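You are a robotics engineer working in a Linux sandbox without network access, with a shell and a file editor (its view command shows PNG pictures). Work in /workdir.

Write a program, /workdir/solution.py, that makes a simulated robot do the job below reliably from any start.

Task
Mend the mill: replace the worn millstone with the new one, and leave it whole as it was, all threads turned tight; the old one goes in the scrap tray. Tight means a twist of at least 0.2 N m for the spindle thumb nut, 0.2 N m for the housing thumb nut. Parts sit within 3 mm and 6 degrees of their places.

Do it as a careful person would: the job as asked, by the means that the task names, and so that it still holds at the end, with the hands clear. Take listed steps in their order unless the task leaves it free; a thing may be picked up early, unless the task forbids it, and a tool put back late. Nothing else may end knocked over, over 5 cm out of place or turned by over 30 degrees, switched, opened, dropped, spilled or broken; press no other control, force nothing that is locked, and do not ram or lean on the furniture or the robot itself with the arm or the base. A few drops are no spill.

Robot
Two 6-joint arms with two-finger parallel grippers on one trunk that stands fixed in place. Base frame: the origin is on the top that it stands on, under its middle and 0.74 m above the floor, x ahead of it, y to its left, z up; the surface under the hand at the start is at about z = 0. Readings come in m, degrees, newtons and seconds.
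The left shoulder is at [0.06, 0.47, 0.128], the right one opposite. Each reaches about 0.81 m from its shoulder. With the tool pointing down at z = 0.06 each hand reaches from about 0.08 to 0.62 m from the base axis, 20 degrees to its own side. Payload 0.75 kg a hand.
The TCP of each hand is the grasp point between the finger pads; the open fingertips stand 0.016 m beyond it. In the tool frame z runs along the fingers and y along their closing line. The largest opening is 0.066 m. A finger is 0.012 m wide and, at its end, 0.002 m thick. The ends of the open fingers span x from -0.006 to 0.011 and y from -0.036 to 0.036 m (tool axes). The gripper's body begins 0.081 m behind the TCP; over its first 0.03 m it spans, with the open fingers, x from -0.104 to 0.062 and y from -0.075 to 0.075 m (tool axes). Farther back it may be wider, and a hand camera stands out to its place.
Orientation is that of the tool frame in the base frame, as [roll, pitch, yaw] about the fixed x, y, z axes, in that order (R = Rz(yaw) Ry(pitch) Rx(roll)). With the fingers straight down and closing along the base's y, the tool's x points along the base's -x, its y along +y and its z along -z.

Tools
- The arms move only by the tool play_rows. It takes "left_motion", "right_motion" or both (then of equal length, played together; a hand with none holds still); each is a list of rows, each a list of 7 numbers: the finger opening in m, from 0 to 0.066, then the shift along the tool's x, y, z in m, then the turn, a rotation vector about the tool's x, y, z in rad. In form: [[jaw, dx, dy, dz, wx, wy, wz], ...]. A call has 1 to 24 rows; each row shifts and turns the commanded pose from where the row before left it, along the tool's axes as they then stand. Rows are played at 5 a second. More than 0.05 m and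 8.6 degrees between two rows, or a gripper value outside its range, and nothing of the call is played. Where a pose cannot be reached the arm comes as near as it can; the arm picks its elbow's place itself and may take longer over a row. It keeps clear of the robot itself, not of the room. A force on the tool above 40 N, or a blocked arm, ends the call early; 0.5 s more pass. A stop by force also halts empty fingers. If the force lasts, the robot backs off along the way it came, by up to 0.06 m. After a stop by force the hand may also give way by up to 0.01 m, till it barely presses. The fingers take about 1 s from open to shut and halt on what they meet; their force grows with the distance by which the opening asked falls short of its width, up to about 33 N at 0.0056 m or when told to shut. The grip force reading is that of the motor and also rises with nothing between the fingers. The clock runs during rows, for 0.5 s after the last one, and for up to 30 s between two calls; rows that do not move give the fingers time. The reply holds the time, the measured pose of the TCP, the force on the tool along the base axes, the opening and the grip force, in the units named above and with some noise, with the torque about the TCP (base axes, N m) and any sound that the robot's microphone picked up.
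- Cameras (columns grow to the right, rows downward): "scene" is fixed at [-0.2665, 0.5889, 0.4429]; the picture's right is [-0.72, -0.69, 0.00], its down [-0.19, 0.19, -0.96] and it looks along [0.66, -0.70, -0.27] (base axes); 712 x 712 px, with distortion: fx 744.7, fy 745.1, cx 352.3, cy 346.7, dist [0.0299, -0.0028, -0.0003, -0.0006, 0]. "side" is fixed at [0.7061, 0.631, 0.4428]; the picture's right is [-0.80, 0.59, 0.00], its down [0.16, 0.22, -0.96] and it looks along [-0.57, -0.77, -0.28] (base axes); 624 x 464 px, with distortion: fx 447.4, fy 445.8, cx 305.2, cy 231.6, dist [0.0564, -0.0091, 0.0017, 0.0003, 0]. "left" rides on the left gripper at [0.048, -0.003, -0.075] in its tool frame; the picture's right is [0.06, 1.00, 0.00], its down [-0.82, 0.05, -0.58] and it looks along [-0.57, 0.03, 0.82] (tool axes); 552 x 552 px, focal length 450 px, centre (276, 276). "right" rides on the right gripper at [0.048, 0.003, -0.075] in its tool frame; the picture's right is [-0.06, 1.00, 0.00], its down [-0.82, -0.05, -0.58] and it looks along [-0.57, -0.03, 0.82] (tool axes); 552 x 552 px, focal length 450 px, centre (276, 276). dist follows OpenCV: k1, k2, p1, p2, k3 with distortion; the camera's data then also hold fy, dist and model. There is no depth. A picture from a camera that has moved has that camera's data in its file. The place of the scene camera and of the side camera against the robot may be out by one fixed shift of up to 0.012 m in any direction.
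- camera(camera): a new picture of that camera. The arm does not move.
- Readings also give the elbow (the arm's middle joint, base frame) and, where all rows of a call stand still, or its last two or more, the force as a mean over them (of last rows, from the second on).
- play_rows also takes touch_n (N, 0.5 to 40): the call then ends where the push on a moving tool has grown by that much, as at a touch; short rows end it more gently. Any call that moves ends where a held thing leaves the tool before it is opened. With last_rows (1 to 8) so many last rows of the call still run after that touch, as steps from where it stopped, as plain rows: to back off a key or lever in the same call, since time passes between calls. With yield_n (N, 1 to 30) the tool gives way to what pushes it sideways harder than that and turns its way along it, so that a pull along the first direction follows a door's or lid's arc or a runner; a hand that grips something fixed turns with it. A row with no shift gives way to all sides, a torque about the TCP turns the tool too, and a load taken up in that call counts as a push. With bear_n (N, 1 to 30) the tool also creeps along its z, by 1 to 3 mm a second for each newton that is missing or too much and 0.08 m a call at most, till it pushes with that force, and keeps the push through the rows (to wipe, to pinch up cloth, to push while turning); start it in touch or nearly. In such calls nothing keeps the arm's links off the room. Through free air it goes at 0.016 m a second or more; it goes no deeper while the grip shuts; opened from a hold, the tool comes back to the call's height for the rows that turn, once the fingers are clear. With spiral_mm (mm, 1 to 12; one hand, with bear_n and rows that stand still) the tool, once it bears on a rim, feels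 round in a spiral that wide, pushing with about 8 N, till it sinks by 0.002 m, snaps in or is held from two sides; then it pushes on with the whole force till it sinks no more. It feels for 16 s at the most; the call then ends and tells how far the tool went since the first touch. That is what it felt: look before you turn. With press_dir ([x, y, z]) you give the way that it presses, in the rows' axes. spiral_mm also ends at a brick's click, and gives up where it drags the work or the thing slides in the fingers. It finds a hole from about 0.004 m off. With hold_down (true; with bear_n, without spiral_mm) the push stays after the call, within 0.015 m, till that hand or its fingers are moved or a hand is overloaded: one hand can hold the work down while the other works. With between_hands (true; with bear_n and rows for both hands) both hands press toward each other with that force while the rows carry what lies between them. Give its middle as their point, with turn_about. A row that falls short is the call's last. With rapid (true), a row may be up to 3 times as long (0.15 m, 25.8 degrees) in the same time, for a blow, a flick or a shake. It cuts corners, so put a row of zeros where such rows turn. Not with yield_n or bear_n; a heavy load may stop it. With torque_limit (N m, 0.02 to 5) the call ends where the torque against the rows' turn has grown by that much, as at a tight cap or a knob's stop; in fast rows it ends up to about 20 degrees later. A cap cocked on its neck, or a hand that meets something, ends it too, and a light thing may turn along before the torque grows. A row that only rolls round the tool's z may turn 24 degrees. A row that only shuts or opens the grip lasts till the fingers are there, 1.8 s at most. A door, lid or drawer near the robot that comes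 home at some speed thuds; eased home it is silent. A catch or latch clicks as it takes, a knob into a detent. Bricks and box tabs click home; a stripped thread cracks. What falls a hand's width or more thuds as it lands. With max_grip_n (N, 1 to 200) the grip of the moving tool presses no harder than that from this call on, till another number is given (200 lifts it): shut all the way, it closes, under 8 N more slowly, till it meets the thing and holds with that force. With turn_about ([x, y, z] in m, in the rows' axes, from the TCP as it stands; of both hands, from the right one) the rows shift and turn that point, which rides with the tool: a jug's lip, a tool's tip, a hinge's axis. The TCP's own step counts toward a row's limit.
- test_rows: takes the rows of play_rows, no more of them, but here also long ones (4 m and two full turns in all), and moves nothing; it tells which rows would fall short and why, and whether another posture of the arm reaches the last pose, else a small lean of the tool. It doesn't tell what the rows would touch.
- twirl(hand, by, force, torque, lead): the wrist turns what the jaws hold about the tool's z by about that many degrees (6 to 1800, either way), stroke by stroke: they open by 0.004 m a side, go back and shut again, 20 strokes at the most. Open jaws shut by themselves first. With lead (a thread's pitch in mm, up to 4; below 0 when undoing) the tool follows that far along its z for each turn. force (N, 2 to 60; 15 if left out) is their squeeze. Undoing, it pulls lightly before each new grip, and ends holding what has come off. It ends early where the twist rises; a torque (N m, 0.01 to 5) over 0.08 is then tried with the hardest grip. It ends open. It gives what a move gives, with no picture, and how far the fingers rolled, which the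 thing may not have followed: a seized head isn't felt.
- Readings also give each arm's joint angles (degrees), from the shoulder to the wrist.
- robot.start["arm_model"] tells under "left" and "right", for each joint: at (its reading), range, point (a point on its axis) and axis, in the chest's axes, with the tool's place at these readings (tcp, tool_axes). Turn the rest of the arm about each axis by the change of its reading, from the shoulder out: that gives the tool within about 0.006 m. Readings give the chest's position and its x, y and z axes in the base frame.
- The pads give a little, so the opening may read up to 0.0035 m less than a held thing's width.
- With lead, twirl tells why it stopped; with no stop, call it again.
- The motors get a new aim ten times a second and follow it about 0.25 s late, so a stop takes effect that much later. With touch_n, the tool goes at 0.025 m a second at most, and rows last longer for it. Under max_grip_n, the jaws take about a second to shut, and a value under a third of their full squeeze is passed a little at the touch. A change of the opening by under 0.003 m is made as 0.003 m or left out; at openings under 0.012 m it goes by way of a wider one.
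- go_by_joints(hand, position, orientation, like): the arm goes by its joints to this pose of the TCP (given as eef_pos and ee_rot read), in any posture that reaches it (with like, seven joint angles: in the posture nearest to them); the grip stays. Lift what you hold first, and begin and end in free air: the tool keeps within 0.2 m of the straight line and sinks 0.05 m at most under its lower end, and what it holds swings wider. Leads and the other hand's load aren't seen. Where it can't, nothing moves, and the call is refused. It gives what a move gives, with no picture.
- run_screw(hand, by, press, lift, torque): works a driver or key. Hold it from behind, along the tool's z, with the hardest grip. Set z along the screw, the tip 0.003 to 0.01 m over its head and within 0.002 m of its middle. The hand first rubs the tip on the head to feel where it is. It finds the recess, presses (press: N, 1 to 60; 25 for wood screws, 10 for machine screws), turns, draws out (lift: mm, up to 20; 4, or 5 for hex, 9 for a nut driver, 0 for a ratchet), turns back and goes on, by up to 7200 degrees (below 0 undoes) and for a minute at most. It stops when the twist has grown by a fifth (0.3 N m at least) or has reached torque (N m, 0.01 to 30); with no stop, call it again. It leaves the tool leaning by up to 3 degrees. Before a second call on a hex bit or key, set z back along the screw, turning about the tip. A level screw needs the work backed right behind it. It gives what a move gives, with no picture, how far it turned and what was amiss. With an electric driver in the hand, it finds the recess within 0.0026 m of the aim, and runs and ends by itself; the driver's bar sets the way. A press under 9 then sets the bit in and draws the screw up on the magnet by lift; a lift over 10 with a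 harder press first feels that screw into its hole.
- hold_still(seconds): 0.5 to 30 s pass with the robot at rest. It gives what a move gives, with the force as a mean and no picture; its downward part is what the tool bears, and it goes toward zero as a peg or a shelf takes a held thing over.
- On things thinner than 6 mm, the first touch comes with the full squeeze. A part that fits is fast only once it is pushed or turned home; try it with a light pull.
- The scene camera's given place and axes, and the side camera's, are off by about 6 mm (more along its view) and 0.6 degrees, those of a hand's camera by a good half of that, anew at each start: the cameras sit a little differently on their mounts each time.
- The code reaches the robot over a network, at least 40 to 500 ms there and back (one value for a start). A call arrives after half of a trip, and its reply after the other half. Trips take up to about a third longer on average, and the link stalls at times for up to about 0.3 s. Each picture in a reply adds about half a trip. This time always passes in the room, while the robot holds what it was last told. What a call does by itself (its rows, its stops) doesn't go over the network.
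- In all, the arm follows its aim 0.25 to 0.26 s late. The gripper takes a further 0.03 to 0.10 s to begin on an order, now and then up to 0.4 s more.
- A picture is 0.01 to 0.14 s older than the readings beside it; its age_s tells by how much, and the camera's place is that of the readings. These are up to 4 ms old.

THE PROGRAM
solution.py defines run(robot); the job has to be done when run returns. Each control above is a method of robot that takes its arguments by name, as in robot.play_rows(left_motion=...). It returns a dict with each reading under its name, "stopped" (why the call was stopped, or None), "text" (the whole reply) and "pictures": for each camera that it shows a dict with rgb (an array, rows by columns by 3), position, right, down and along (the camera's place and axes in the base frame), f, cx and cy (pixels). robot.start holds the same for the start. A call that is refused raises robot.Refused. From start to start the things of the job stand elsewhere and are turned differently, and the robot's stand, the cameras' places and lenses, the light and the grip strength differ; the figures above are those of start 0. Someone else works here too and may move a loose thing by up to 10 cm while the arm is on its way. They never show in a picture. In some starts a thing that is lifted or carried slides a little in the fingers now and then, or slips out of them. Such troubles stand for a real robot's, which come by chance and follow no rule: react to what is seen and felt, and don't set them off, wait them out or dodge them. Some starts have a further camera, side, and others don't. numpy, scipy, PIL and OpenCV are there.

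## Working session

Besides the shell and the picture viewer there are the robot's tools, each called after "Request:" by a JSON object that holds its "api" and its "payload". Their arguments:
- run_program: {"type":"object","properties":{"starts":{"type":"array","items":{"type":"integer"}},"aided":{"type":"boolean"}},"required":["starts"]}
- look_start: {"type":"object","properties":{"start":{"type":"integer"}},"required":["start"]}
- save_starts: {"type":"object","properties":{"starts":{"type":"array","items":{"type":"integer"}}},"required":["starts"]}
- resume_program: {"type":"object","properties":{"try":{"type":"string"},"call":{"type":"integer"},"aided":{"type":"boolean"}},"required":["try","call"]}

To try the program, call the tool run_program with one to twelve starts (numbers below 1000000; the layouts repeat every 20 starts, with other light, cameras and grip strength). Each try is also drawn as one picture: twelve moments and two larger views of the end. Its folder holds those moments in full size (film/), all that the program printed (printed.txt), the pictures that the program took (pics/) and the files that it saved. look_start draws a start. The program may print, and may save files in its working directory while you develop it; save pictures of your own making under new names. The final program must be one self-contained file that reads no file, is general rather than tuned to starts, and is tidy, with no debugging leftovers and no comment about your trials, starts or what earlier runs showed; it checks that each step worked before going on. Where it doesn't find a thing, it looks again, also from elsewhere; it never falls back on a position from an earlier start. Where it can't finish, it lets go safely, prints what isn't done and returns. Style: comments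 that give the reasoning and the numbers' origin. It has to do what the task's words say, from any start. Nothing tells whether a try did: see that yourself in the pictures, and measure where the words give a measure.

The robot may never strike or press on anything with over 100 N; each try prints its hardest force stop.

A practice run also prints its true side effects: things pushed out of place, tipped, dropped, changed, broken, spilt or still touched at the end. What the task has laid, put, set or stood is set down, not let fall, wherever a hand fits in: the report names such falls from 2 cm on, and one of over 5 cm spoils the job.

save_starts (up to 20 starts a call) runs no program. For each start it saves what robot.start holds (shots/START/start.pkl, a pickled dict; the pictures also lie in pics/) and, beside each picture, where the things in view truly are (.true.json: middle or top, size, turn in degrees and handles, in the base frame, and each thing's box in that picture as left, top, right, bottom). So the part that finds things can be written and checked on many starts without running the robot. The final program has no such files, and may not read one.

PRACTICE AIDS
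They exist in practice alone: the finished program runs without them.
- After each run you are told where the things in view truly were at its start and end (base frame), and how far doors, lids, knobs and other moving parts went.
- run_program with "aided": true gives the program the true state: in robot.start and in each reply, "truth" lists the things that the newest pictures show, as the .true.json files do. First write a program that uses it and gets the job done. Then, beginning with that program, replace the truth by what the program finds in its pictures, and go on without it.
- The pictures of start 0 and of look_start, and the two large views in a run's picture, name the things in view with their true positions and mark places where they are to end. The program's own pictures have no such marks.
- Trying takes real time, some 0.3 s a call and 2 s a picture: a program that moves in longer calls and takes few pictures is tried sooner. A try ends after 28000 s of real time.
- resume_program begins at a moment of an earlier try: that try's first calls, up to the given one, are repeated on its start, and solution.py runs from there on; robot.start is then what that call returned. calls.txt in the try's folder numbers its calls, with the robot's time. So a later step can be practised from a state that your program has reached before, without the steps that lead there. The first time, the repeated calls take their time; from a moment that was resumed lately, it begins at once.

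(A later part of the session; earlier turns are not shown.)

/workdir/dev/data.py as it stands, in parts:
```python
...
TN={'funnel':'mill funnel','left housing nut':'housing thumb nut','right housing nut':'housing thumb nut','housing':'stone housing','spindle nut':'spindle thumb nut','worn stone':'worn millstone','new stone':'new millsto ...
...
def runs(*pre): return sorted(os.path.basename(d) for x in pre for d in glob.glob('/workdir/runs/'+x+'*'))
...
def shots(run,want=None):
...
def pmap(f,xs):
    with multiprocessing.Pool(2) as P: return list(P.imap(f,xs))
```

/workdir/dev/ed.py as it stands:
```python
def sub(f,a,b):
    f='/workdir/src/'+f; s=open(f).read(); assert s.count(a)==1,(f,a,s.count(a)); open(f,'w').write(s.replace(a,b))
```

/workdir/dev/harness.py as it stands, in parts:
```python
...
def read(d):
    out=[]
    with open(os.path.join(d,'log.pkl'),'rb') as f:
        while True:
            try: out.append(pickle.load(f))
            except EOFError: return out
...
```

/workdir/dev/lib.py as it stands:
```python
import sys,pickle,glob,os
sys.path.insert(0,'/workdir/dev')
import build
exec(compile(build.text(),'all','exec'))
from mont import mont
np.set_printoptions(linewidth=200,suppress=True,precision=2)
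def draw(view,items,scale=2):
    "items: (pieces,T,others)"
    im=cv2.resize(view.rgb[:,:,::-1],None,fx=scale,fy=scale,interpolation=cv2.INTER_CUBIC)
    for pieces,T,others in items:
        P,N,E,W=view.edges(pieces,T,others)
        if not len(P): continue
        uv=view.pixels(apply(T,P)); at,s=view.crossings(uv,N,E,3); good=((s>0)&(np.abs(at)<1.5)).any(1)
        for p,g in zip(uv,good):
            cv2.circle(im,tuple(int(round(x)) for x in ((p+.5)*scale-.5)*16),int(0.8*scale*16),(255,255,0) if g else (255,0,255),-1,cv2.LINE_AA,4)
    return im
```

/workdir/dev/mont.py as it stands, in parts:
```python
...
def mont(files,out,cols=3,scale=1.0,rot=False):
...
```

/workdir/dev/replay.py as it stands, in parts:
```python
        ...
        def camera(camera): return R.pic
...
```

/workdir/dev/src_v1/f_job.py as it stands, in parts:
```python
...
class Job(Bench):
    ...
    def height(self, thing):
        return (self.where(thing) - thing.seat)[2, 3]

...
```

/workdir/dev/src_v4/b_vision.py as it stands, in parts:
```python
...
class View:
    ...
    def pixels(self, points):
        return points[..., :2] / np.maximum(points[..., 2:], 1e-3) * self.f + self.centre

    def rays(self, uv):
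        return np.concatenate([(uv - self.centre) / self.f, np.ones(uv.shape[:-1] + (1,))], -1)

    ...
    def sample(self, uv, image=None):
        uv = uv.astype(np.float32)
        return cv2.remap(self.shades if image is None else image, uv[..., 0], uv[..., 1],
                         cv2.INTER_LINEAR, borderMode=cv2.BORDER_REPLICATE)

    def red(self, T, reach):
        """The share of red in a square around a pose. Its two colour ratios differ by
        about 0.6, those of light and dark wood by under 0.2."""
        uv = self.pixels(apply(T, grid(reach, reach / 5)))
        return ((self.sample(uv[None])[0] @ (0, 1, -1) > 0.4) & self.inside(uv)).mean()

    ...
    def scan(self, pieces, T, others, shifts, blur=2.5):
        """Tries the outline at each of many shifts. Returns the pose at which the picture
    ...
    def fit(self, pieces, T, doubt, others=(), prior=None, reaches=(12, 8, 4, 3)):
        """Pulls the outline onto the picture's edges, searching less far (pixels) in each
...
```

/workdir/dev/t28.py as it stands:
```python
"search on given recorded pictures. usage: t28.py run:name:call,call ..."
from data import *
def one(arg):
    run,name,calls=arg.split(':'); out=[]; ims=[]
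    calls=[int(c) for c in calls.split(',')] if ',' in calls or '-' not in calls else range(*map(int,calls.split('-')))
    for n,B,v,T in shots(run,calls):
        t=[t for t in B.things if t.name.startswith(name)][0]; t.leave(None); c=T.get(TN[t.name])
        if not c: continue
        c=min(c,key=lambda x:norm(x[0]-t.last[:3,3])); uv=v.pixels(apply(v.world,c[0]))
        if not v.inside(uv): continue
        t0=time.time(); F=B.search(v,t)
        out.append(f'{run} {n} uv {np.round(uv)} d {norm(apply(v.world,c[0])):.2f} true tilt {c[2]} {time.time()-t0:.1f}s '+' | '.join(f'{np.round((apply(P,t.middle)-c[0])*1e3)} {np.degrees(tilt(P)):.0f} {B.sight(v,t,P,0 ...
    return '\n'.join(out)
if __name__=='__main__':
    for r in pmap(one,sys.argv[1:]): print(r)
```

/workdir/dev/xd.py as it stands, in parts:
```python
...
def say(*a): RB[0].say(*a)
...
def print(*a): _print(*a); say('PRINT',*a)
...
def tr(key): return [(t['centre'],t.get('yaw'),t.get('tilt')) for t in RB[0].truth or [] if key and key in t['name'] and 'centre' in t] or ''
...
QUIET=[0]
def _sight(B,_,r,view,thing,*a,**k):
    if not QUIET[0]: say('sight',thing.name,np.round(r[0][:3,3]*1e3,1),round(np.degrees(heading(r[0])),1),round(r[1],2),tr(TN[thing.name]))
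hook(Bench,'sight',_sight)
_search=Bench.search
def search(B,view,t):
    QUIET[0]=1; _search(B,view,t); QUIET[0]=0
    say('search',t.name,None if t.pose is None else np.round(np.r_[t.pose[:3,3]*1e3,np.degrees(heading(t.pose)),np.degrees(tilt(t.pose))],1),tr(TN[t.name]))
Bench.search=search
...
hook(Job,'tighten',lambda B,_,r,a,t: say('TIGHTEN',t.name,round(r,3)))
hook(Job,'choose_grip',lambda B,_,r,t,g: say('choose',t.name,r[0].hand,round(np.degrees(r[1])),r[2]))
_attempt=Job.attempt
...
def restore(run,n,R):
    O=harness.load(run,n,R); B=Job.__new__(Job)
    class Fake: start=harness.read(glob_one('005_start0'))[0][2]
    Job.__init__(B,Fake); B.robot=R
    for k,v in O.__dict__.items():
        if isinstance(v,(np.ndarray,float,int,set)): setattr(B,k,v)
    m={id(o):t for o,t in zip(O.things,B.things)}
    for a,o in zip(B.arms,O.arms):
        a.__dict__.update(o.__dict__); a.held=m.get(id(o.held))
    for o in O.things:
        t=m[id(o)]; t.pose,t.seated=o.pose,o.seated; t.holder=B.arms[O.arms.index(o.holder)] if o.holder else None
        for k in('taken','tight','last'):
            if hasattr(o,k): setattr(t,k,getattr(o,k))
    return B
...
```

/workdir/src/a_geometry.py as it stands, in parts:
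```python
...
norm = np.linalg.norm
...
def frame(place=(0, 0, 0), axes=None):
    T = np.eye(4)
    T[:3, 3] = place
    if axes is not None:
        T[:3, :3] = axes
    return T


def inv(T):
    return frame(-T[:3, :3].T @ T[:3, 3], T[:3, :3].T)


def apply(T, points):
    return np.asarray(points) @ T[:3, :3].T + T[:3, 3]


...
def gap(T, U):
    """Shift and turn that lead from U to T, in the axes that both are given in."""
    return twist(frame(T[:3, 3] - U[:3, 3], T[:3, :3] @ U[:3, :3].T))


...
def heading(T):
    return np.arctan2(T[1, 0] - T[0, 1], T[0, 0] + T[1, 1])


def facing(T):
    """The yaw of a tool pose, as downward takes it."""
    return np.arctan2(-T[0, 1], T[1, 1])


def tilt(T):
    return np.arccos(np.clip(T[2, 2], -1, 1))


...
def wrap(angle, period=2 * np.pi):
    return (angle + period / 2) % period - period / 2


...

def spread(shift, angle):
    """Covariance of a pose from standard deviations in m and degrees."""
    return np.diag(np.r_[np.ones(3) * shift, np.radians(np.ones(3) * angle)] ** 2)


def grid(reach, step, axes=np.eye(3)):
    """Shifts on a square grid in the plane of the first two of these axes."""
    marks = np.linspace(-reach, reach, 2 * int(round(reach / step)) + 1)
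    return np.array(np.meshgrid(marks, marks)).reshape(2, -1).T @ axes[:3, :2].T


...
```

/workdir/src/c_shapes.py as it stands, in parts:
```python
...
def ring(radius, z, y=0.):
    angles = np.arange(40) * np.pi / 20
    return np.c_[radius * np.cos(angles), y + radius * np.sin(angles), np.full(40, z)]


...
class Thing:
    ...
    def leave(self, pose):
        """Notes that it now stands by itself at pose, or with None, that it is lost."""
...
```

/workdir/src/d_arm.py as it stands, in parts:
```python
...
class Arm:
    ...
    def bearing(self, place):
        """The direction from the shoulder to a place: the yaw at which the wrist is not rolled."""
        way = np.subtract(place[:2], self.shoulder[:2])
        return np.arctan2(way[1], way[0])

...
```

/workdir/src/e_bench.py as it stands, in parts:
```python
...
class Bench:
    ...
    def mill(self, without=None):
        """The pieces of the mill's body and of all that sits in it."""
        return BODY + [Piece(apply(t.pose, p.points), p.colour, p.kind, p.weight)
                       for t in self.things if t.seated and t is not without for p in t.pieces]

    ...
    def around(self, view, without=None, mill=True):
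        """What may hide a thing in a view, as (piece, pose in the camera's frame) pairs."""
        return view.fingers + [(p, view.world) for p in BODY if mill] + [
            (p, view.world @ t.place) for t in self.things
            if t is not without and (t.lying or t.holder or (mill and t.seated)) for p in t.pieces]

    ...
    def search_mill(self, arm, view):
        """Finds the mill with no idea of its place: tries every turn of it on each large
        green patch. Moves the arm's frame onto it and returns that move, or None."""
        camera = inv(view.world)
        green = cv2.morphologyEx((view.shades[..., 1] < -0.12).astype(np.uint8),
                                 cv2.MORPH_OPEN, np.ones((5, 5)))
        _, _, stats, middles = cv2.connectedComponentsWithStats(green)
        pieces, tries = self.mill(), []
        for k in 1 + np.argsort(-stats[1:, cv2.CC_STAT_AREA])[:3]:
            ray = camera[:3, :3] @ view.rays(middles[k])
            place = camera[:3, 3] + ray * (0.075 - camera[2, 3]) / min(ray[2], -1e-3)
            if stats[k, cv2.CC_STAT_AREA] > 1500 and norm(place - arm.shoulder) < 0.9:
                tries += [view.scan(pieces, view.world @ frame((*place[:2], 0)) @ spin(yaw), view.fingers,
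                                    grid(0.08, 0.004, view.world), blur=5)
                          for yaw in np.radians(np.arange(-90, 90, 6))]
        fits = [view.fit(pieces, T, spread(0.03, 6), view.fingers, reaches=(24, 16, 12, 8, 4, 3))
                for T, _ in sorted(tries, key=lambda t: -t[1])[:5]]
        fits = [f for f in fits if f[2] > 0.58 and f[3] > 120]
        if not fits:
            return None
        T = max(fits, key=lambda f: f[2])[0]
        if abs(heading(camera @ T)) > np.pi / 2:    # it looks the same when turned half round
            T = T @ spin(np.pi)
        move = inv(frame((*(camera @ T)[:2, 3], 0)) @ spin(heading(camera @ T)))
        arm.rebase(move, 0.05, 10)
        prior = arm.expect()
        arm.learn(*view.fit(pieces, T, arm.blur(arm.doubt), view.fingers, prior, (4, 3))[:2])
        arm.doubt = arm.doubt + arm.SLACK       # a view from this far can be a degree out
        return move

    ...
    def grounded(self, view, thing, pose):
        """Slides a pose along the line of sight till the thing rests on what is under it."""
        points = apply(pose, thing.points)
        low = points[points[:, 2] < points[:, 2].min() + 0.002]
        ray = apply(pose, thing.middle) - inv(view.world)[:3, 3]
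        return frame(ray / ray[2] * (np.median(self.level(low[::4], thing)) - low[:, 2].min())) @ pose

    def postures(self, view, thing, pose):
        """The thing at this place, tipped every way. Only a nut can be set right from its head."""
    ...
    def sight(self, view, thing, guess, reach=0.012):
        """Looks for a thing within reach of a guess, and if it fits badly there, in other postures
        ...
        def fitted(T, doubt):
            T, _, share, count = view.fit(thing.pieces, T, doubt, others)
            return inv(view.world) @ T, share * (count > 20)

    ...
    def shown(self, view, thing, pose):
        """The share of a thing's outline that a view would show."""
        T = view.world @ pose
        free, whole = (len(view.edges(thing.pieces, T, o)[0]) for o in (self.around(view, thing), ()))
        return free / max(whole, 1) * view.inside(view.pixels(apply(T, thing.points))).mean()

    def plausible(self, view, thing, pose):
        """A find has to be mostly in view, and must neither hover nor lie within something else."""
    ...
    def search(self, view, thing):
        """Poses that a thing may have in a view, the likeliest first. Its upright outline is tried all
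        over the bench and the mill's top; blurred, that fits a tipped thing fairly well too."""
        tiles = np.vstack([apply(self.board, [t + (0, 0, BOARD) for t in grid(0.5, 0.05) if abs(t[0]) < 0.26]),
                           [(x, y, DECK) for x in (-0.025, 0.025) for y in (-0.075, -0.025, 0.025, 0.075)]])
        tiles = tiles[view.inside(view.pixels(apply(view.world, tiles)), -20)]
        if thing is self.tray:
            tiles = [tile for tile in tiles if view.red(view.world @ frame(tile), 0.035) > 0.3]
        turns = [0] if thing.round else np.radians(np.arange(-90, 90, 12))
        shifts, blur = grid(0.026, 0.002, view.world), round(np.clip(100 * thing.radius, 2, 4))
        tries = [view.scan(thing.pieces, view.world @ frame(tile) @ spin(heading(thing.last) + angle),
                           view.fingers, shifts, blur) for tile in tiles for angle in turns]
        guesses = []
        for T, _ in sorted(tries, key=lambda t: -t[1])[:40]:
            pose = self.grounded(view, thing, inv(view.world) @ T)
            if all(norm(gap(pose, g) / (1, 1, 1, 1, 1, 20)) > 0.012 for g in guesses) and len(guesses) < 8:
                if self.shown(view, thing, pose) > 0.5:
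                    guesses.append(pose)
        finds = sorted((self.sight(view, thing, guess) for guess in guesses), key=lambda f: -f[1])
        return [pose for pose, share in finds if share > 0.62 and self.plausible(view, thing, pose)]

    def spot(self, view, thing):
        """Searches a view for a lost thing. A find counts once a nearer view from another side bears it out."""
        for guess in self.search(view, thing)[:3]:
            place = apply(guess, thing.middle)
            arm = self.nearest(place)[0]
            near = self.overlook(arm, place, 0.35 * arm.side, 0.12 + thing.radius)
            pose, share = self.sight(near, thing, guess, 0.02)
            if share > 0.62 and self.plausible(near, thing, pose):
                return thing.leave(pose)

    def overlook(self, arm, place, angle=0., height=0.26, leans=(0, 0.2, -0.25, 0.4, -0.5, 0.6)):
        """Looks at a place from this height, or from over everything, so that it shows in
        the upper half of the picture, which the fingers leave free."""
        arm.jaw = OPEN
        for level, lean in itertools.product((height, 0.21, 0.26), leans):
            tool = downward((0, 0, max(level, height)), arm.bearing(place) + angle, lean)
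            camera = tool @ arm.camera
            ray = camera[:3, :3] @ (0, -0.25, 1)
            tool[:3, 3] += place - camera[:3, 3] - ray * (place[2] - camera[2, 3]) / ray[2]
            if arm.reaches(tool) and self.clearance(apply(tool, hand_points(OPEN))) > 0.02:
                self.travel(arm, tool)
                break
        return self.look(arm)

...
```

View /workdir/dev/m.png

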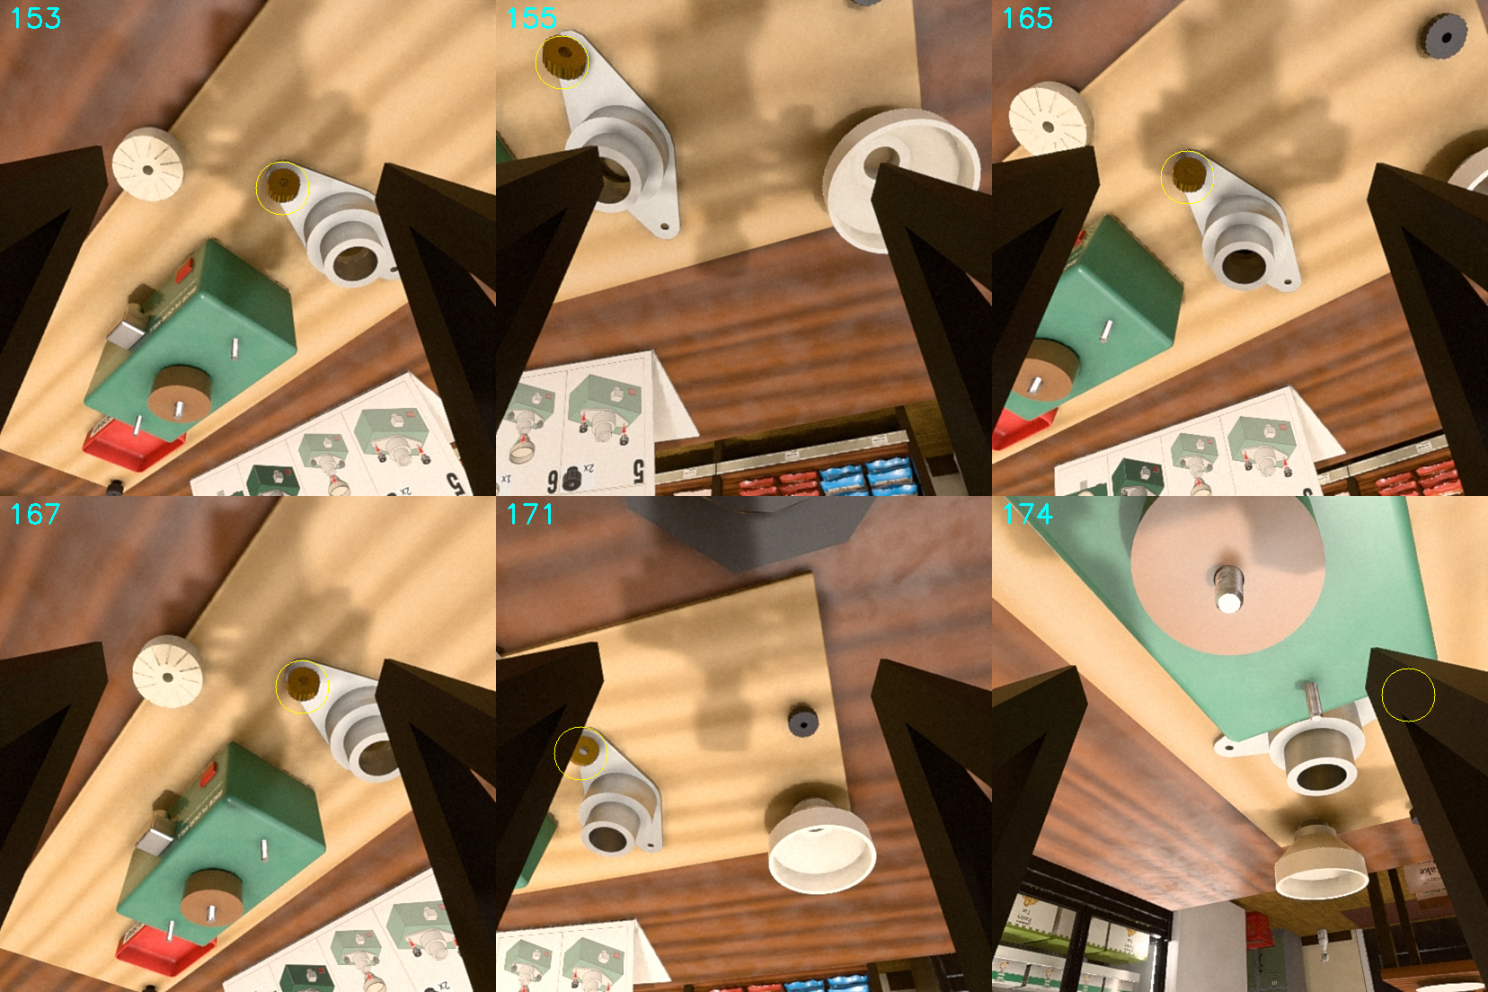

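```bash
cd /workdir/dev && export OMP_NUM_THREADS=1 && cat > t30.py <<'E'
"interior shades of lying things, and of the background"
from data import *
def one(run):
    out=[]
    for n,B,v,T in shots(run):
        for t in B.things[:-1]:
            if t.holder or t.seated or t.pose is None: continue
            if B.shown(v,t,t.pose)<0.95 or norm((v.world@t.pose)[:3,3])>0.45: continue
            P,sh=B.sight(v,t,t.pose) if norm((v.world@t.pose)[:3,3])>0.2 else (t.pose,1)
            if sh<0.7: continue
            core=(t.points+t.middle)/2
            uv=v.pixels(apply(v.world@P,core)); s=v.sample(uv[None])[0]
            ringp=v.pixels(apply(v.world@P,ring(t.radius*1.8,0))); g=v.sample(ringp[None])[0]
            out.append((run,n,t.name,*np.median(s,0),*np.median(g,0),norm((v.world@P)[:3,3]),*np.median(v.shades.reshape(-1,3),0)))
    return out
if __name__=='__main__':
    R=sum(pmap(one,runs(*sys.argv[1:])),[]); pickle.dump(R,open('t30.pkl','wb'))
    for nm in sorted({r[2] for r in R}):
        A=np.array([r[3:9] for r in R if r[2]==nm]); print(nm,len(A))
        print('  own ',*[np.percentile(A[:,k],[0,2,50,98,100]) for k in range(3)])
        print('  gnd ',*[np.percentile(A[:,k],[0,2,50,98,100]) for k in range(3,6)])
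        print('  diff',*[np.percentile(A[:,k]-A[:,k+3],[0,2,50,98,100]) for k in range(3)])
E
time timeout 570 python3 t30.py 014_ 012_
```

```text
funnel 9
  own  [1.82 1.82 1.85 1.86 1.86] [0.12 0.13 0.14 0.15 0.15] [0.15 0.16 0.16 0.16 0.16]
  gnd  [1.88 1.88 1.88 1.9  1.9 ] [0.14 0.14 0.2  0.22 0.22] [0.22 0.22 0.23 0.24 0.24]
  diff [-0.06 -0.06 -0.04 -0.04 -0.03] [-0.07 -0.07 -0.06 -0.01 -0.01] [-0.09 -0.09 -0.07 -0.06 -0.06]
housing 48
  own  [1.69 1.7  1.81 1.94 1.94] [-0.03 -0.03  0.06  0.14  0.14] [0.02 0.02 0.07 0.13 0.13]
  gnd  [1.63 1.66 1.77 1.87 1.88] [0.12 0.13 0.21 0.29 0.3 ] [0.2  0.2  0.27 0.36 0.36]
  diff [-0.15 -0.08  0.06  0.13  0.15] [-0.17 -0.17 -0.15 -0.11 -0.09] [-0.24 -0.24 -0.2  -0.09 -0.09]
left housing nut 76
  own  [1.19 1.22 1.39 1.64 1.67] [0.02 0.02 0.13 0.23 0.25] [0.02 0.03 0.11 0.25 0.28]
  gnd  [1.52 1.55 1.67 1.84 1.84] [0.14 0.14 0.22 0.3  0.31] [0.23 0.25 0.32 0.48 0.49]
  diff [-0.39 -0.36 -0.27 -0.17 -0.16] [-0.14 -0.14 -0.1  -0.04 -0.02] [-0.28 -0.27 -0.22 -0.14 -0.13]
new stone 61
  own  [1.7  1.73 1.84 1.94 1.95] [0.   0.01 0.08 0.18 0.19] [0.09 0.09 0.16 0.24 0.24]
  gnd  [1.59 1.6  1.68 1.85 1.86] [0.14 0.16 0.21 0.3  0.31] [0.19 0.2  0.3  0.45 0.45]
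  diff [0.04 0.08 0.13 0.2  0.21] [-0.17 -0.17 -0.13 -0.1  -0.09] [-0.26 -0.23 -0.14 -0.1  -0.1 ]
right housing nut 84
  own  [1.23 1.28 1.44 1.67 1.7 ] [-0.01  0.02  0.13  0.22  0.23] [0.01 0.04 0.11 0.26 0.33]
  gnd  [1.59 1.69 1.78 1.87 1.88] [0.12 0.13 0.2  0.27 0.27] [0.23 0.24 0.29 0.35 0.36]
  diff [-0.51 -0.47 -0.34 -0.19 -0.07] [-0.14 -0.13 -0.07  0.    0.03] [-0.25 -0.23 -0.18 -0.07  0.05]
spindle nut 89
  own  [1.37 1.45 1.62 1.87 1.88] [0.14 0.17 0.28 0.35 0.38] [0.2  0.23 1.06 1.22 1.23]
  gnd  [1.53 1.53 1.73 1.85 1.87] [0.13 0.13 0.23 0.31 0.32] [0.23 0.24 0.32 0.51 0.52]
  diff [-0.39 -0.3  -0.05  0.12  0.12] [-0.07 -0.05  0.04  0.1   0.14] [-0.12 -0.08  0.68  0.9   0.97]
worn stone 82
  own  [1.51 1.53 1.69 1.86 1.88] [0.16 0.17 0.28 0.37 0.38] [0.1  0.13 0.25 0.41 0.46]
  gnd  [1.46 1.5  1.71 1.86 1.87] [0.17 0.17 0.66 0.7  0.7 ] [0.05 0.09 0.17 0.39 0.39]
  diff [-0.32 -0.32  0.06  0.17  0.25] [-0.53 -0.48 -0.37  0.13  0.14] [-0.23 -0.15  0.06  0.21  0.23]
real	1m11.289s
user	2m10.846s
sys	0m4.533s
```

```bash
cd /workdir/dev && export OMP_NUM_THREADS=1 && cat > t31.py <<'E'
from data import *
ims=[]
for n,B,v,T in shots('014_start100',[153,155,165,167,171]):
    t=B.spindle_nut; t.leave(None); c=T[TN[t.name]][0][0]
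    g=B.grounded(v,t,frame(c-t.middle)); P,sh=B.sight(v,t,g)
    print(n,np.round((apply(g,t.middle)-c)*1e3),np.round((apply(P,t.middle)-c)*1e3),np.degrees(tilt(P)),sh,B.plausible(v,t,P),B.shown(v,t,P))
    im=draw(v,[(t.pieces,v.world@P,B.around(v,t))],4); u=(v.pixels(apply(v.world,c))*4).astype(int); u=np.clip(u,150,2000)
    ims.append(im[u[1]-150:u[1]+150,u[0]-150:u[0]+150])
mont(ims,'m.png',5,1)
E
python3 t31.py
```

```text
153 [ 1. -1. -3.] [-0.  2. -3.] 0.0 0.0 True 1.0
155 [ 0. -1. -3.] [-0.  0. -1.] 61.090095086065034 0.7272727272727273 True 1.0
165 [ 1. -1. -3.] [-1.  1. -3.] 0.0 0.0 True 1.0
167 [ 1. -1. -3.] [-0.  2. -3.] 0.0 0.0 True 1.0
171 [ 2. -2. -3.] [-7. -7. -3.] 0.0 0.0 False 0.04878048780487805
```

View /workdir/dev/m.png

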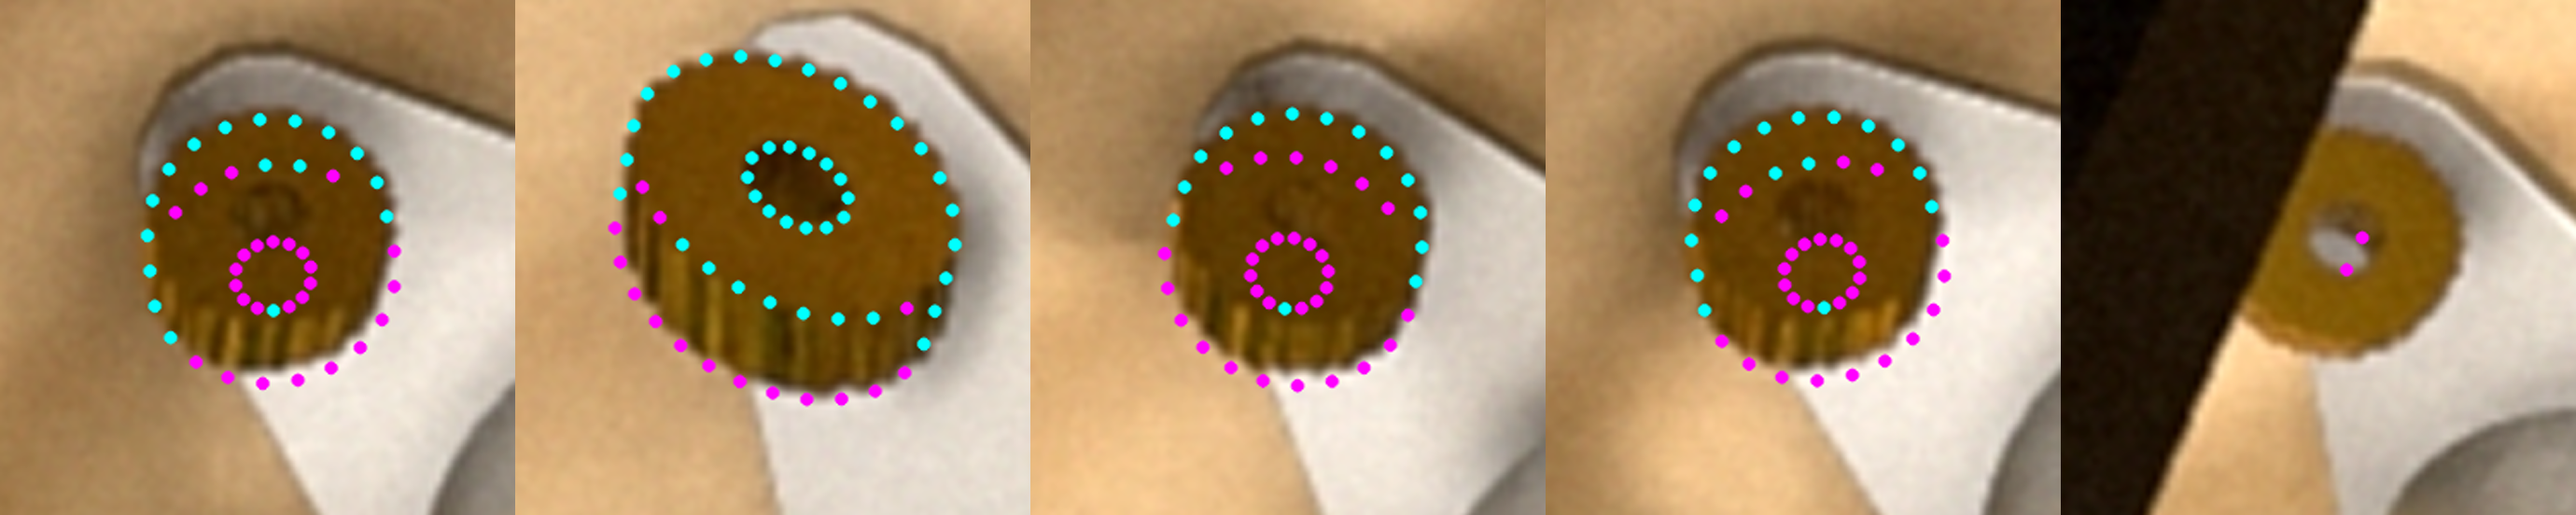

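```bash
cd /workdir/dev && export OMP_NUM_THREADS=1 && cat > e1.py <<'E'
from ed import sub
sub('b_vision.py','''    def red(self, T, reach):''','''    def patches(self, mask, area):
        """Rays through the middles of the three largest patches of a mask that cover this many pixels."""
        mask = cv2.morphologyEx(mask.astype(np.uint8), cv2.MORPH_OPEN, np.ones((5, 5)))
        _, _, stats, middles = cv2.connectedComponentsWithStats(mask)
        areas = stats[1:, cv2.CC_STAT_AREA]
        return [self.rays(middles[k + 1]) for k in np.argsort(-areas)[:3] if areas[k] > area]

    def red(self, T, reach):''')
sub('e_bench.py','''        camera = inv(view.world)
        green = cv2.morphologyEx((view.shades[..., 1] < -0.12).astype(np.uint8),
                                 cv2.MORPH_OPEN, np.ones((5, 5)))
        _, _, stats, middles = cv2.connectedComponentsWithStats(green)
        pieces, tries = self.mill(), []
        for k in 1 + np.argsort(-stats[1:, cv2.CC_STAT_AREA])[:3]:
            ray = camera[:3, :3] @ view.rays(middles[k])
            place = camera[:3, 3] + ray * (0.075 - camera[2, 3]) / min(ray[2], -1e-3)
            if stats[k, cv2.CC_STAT_AREA] > 1500 and norm(place - arm.shoulder) < 0.9:
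''','''        camera, pieces, tries = inv(view.world), self.mill(), []
        for ray in view.patches(view.shades[..., 1] < -0.12, 1500):
            place = meeting(camera, ray, 0.075)
            if norm(place - arm.shoulder) < 0.9:
''')
sub('a_geometry.py','''def spread(shift, angle):''','''def meeting(camera, ray, height):
    """Where a camera's ray comes down to this height."""
    ray = camera[:3, :3] @ ray
    return camera[:3, 3] + ray * (height - camera[2, 3]) / min(ray[2], -1e-3)


def spread(shift, angle):''')
sub('e_bench.py','''            camera = tool @ arm.camera
            ray = camera[:3, :3] @ (0, -0.25, 1)
            tool[:3, 3] += place - camera[:3, 3] - ray * (place[2] - camera[2, 3]) / ray[2]
''','''            tool[:3, 3] += place - meeting(tool @ arm.camera, (0, -0.25, 1), place[2])
''')
sub('e_bench.py','share * (count > 20)','share * (count > 14)')
sub('e_bench.py','''        guesses = []
        for T, _ in sorted(tries, key=lambda t: -t[1])[:40]:
            pose = self.grounded(view, thing, inv(view.world) @ T)
''','''        tries = [inv(view.world) @ T for T, _ in sorted(tries, key=lambda t: -t[1])[:40]]
        if thing is self.spindle_nut:
            # Unless it mirrors a lamp, brass is far yellower than wood: 1.1 against 0.5 at most.
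            places = [meeting(inv(view.world), ray, 0.025) for ray in view.patches(view.shades[..., 2] > 0.7, 100)]
            tries = [frame(place - thing.middle) for place in places if norm(place) < 0.6] + tries
        guesses = []
        for pose in (self.grounded(view, thing, T) for T in tries):
''')
E
python3 e1.py && timeout 550 python3 t28.py 014_start100:spindle:146-160 014_start100:spindle:160-175
```

```text
014_start100 153 uv [314. 209.] d 0.34 true tilt 57 4.9s 
014_start100 155 uv [74. 69.] d 0.33 true tilt 57 5.1s [ 0.  1. -1.] 60 0.84 | [ 0.  1. -1.] 60 0.82 | [-0. -0. -1.] 61 0.91
014_start100 158 uv [405. 218.] d 0.46 true tilt 57 4.9s 
014_start100 160 uv [416. 458.] d 0.58 true tilt 57 5.0s [ -2. -17.  -3.] 0 0.69 | [-6. -9. -4.] 89 0.69 | [71. 24. 57.] 26 0.65
014_start100 165 uv [218. 197.] d 0.34 true tilt 57 5.1s [ 18. 202.  10.] 176 0.78
014_start100 167 uv [336. 212.] d 0.34 true tilt 57 4.6s 
014_start100 171 uv [ 94. 286.] d 0.41 true tilt 57 5.1s [107. 189.  -1.] 121 0.54
014_start100 174 uv [463. 222.] d 0.31 true tilt 57 4.9s [117. 372. -20.] 12 0.63 | [136. -18.  -3.] 0 0.55
```

```bash
cd /workdir/dev && export OMP_NUM_THREADS=1 && cat > t31.py <<'E'
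from data import *
ims=[]
for n,B,v,T in shots('014_start100',[153,155,165,167]):
    t=B.spindle_nut; t.leave(None); c=T[TN[t.name]][0][0]
    g=B.grounded(v,t,frame(c-t.middle)); others=B.around(v,t); shifts=grid(0.012,0.001,v.world)
    S=[v.scan(t.pieces,v.world@U,others,shifts) for U in B.postures(v,t,g)]
    F=[]
    for U,s in S:
        X,_,sh,cnt=v.fit(t.pieces,U,spread(0.005,(8,8,0.1)),others); P=inv(v.world)@X
        F.append((sh,cnt,s,np.degrees(tilt(P)),np.degrees(np.arctan2(P[1,2],P[0,2])),P))
    F.sort(key=lambda f:-f[0]); rank=np.sort([-s for _,s in S])
    for f in F[:4]: print(n,np.array(f[:5]),int(np.searchsorted(rank,-f[2])),np.round((apply(f[5],t.middle)-c)*1e3))
    P=F[0][5]
    im=draw(v,[(t.pieces,v.world@P,B.around(v,t))],4); u=(v.pixels(apply(v.world,c))*4).astype(int); u=np.clip(u,150,2000)
    ims.append(im[u[1]-150:u[1]+150,u[0]-150:u[0]+150])
mont(ims,'m.png',4,0.6)
E
python3 t31.py
```

```text
153 [ 0.58 25.    0.71 54.71 60.31] 36 [-3.  1.  0.]
153 [ 0.58 25.    0.77 89.94 -0.09] 12 [-4.  2.  1.]
153 [  0.57  20.     0.96  55.59 -28.05] 1 [-4.  4. -0.]
153 [ 0.57 20.    0.96 55.85  0.04] 2 [-3.  3.  0.]
155 [  0.73  40.     0.9   61.09 124.04] 0 [-0.  0. -1.]
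155 [ 0.7  31.    0.8  26.44 90.33] 19 [-2.  2. -0.]
155 [ 0.67 24.    0.77 88.83  2.18] 36 [-6.  3.  1.]
155 [  0.6   32.     0.88  59.94 149.22] 1 [ 0.  2. -0.]
165 [   0.58   26.      0.77  125.43 -124.24] 6 [1. 5. 3.]
165 [  0.56  20.     0.89  56.64 -90.28] 4 [-2.  4. -0.]
165 [  0.56  20.     0.94  55.52 -60.14] 0 [-3.  4. -0.]
165 [  0.55  24.     0.7   24.9  -43.86] 32 [-2.  4. -2.]
167 [   0.61   27.      0.67   26.   -132.81] 46 [-4. 10. -0.]
167 [ 0.59 20.    0.95 55.7   0.94] 0 [-3.  3.  0.]
167 [   0.57   16.      0.74   90.03 -120.27] 23 [0. 6. 1.]
167 [  0.55  24.     0.77 122.58  42.25] 12 [-4.  2.  4.]
```

View /workdir/dev/m.png

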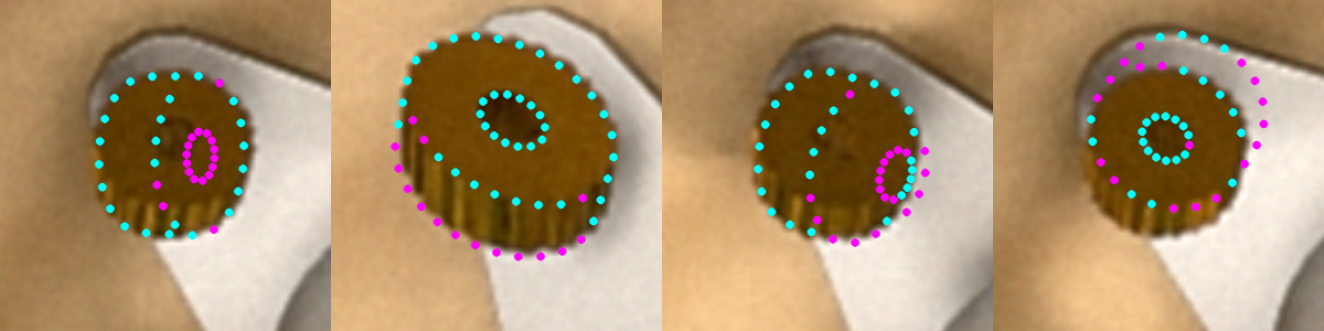

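```bash
cd /workdir/dev && export OMP_NUM_THREADS=1 && cat > e2.py <<'E'
from ed import sub
s=open('/workdir/src/e_bench.py').read()
i=s.index("        tries = [inv(view.world) @ T for T, _ in sorted(tries"); j=s.index("    def spot(self")
s=s[:i]+'''        guesses = []
        for T, _ in sorted(tries, key=lambda t: -t[1])[:40]:
            pose = self.grounded(view, thing, inv(view.world) @ T)
            if all(norm(gap(pose, g) / (1, 1, 1, 1, 1, 20)) > 0.012 for g in guesses) and len(guesses) < 8:
                if self.shown(view, thing, pose) > 0.5:
                    guesses.append(pose)
        finds = sorted((self.sight(view, thing, guess) for guess in guesses), key=lambda f: -f[1])
        finds = [pose for pose, share in finds if share > 0.6 and self.plausible(view, thing, pose)]
        if thing is self.spindle_nut:
            # Unless it mirrors a lamp, brass is far yellower than wood: 1.1 against 0.5 at most.
            places = [meeting(inv(view.world), ray, 0.025) for ray in view.patches(view.shades[..., 2] > 0.7, 100)]
            finds[:0] = [self.grounded(view, thing, frame(place)) for place in places if abs(place[0]) < 0.26]
        return finds

'''+s[j:]
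s=s.replace("places = [meeting(inv(view.world), ray, 0.025) for","places = [meeting(inv(view.world), ray, 0.025) - thing.middle\n                      for")
open('/workdir/src/e_bench.py','w').write(s)

sub('../dev/xd.py','''    QUIET[0]=1; _search(B,view,t); QUIET[0]=0
    say('search',t.name,None if t.pose is None else np.round(np.r_[t.pose[:3,3]*1e3,np.degrees(heading(t.pose)),np.degrees(tilt(t.pose))],1),tr(TN[t.name]))''','''    QUIET[0]=1; F=_search(B,view,t); QUIET[0]=0
    say('search',t.name,*[np.round(np.r_[P[:3,3]*1e3,np.degrees(heading(P)),np.degrees(tilt(P))]) for P in F[:4]],tr(TN[t.name])); return F''')
sub('../dev/xd.py','''round(np.degrees(heading(r[0])),1),round(r[1],2)''','''round(np.degrees(heading(r[0])),1),'tilt',round(np.degrees(tilt(r[0]))),'share',round(r[1],2)''')
sub('../dev/xd.py','''lambda B,_,r,t,g: say('choose',t.name,r[0].hand,round(np.degrees(r[1])),r[2]))''','''lambda B,_,r,t,g=None: say('choose',t.name,g is not None,r and (r[0].hand,round(np.degrees(wrap(facing(t.pose@r[1])-r[0].bearing(t.pose[:3,3])))),round(180-np.degrees(tilt(t.pose@r[1]))),round(180-np.degrees(tilt(r[1]))))))''')
sub('../dev/xd.py',"for k in('taken','tight','last'):","for k in('taken','tight','last','fallen'):")
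E
cat ed.py; python3 e2.py; grep -n "places = \[meeting" -A3 ../src/e_bench.py
```

```text
def sub(f,a,b):
    f='/workdir/src/'+f; s=open(f).read(); assert s.count(a)==1,(f,a,s.count(a)); open(f,'w').write(s.replace(a,b))
235:            places = [meeting(inv(view.world), ray, 0.025) - thing.middle
236-                      for ray in view.patches(view.shades[..., 2] > 0.7, 100)]
237-            finds[:0] = [self.grounded(view, thing, frame(place)) for place in places if abs(place[0]) < 0.26]
238-        return finds
```

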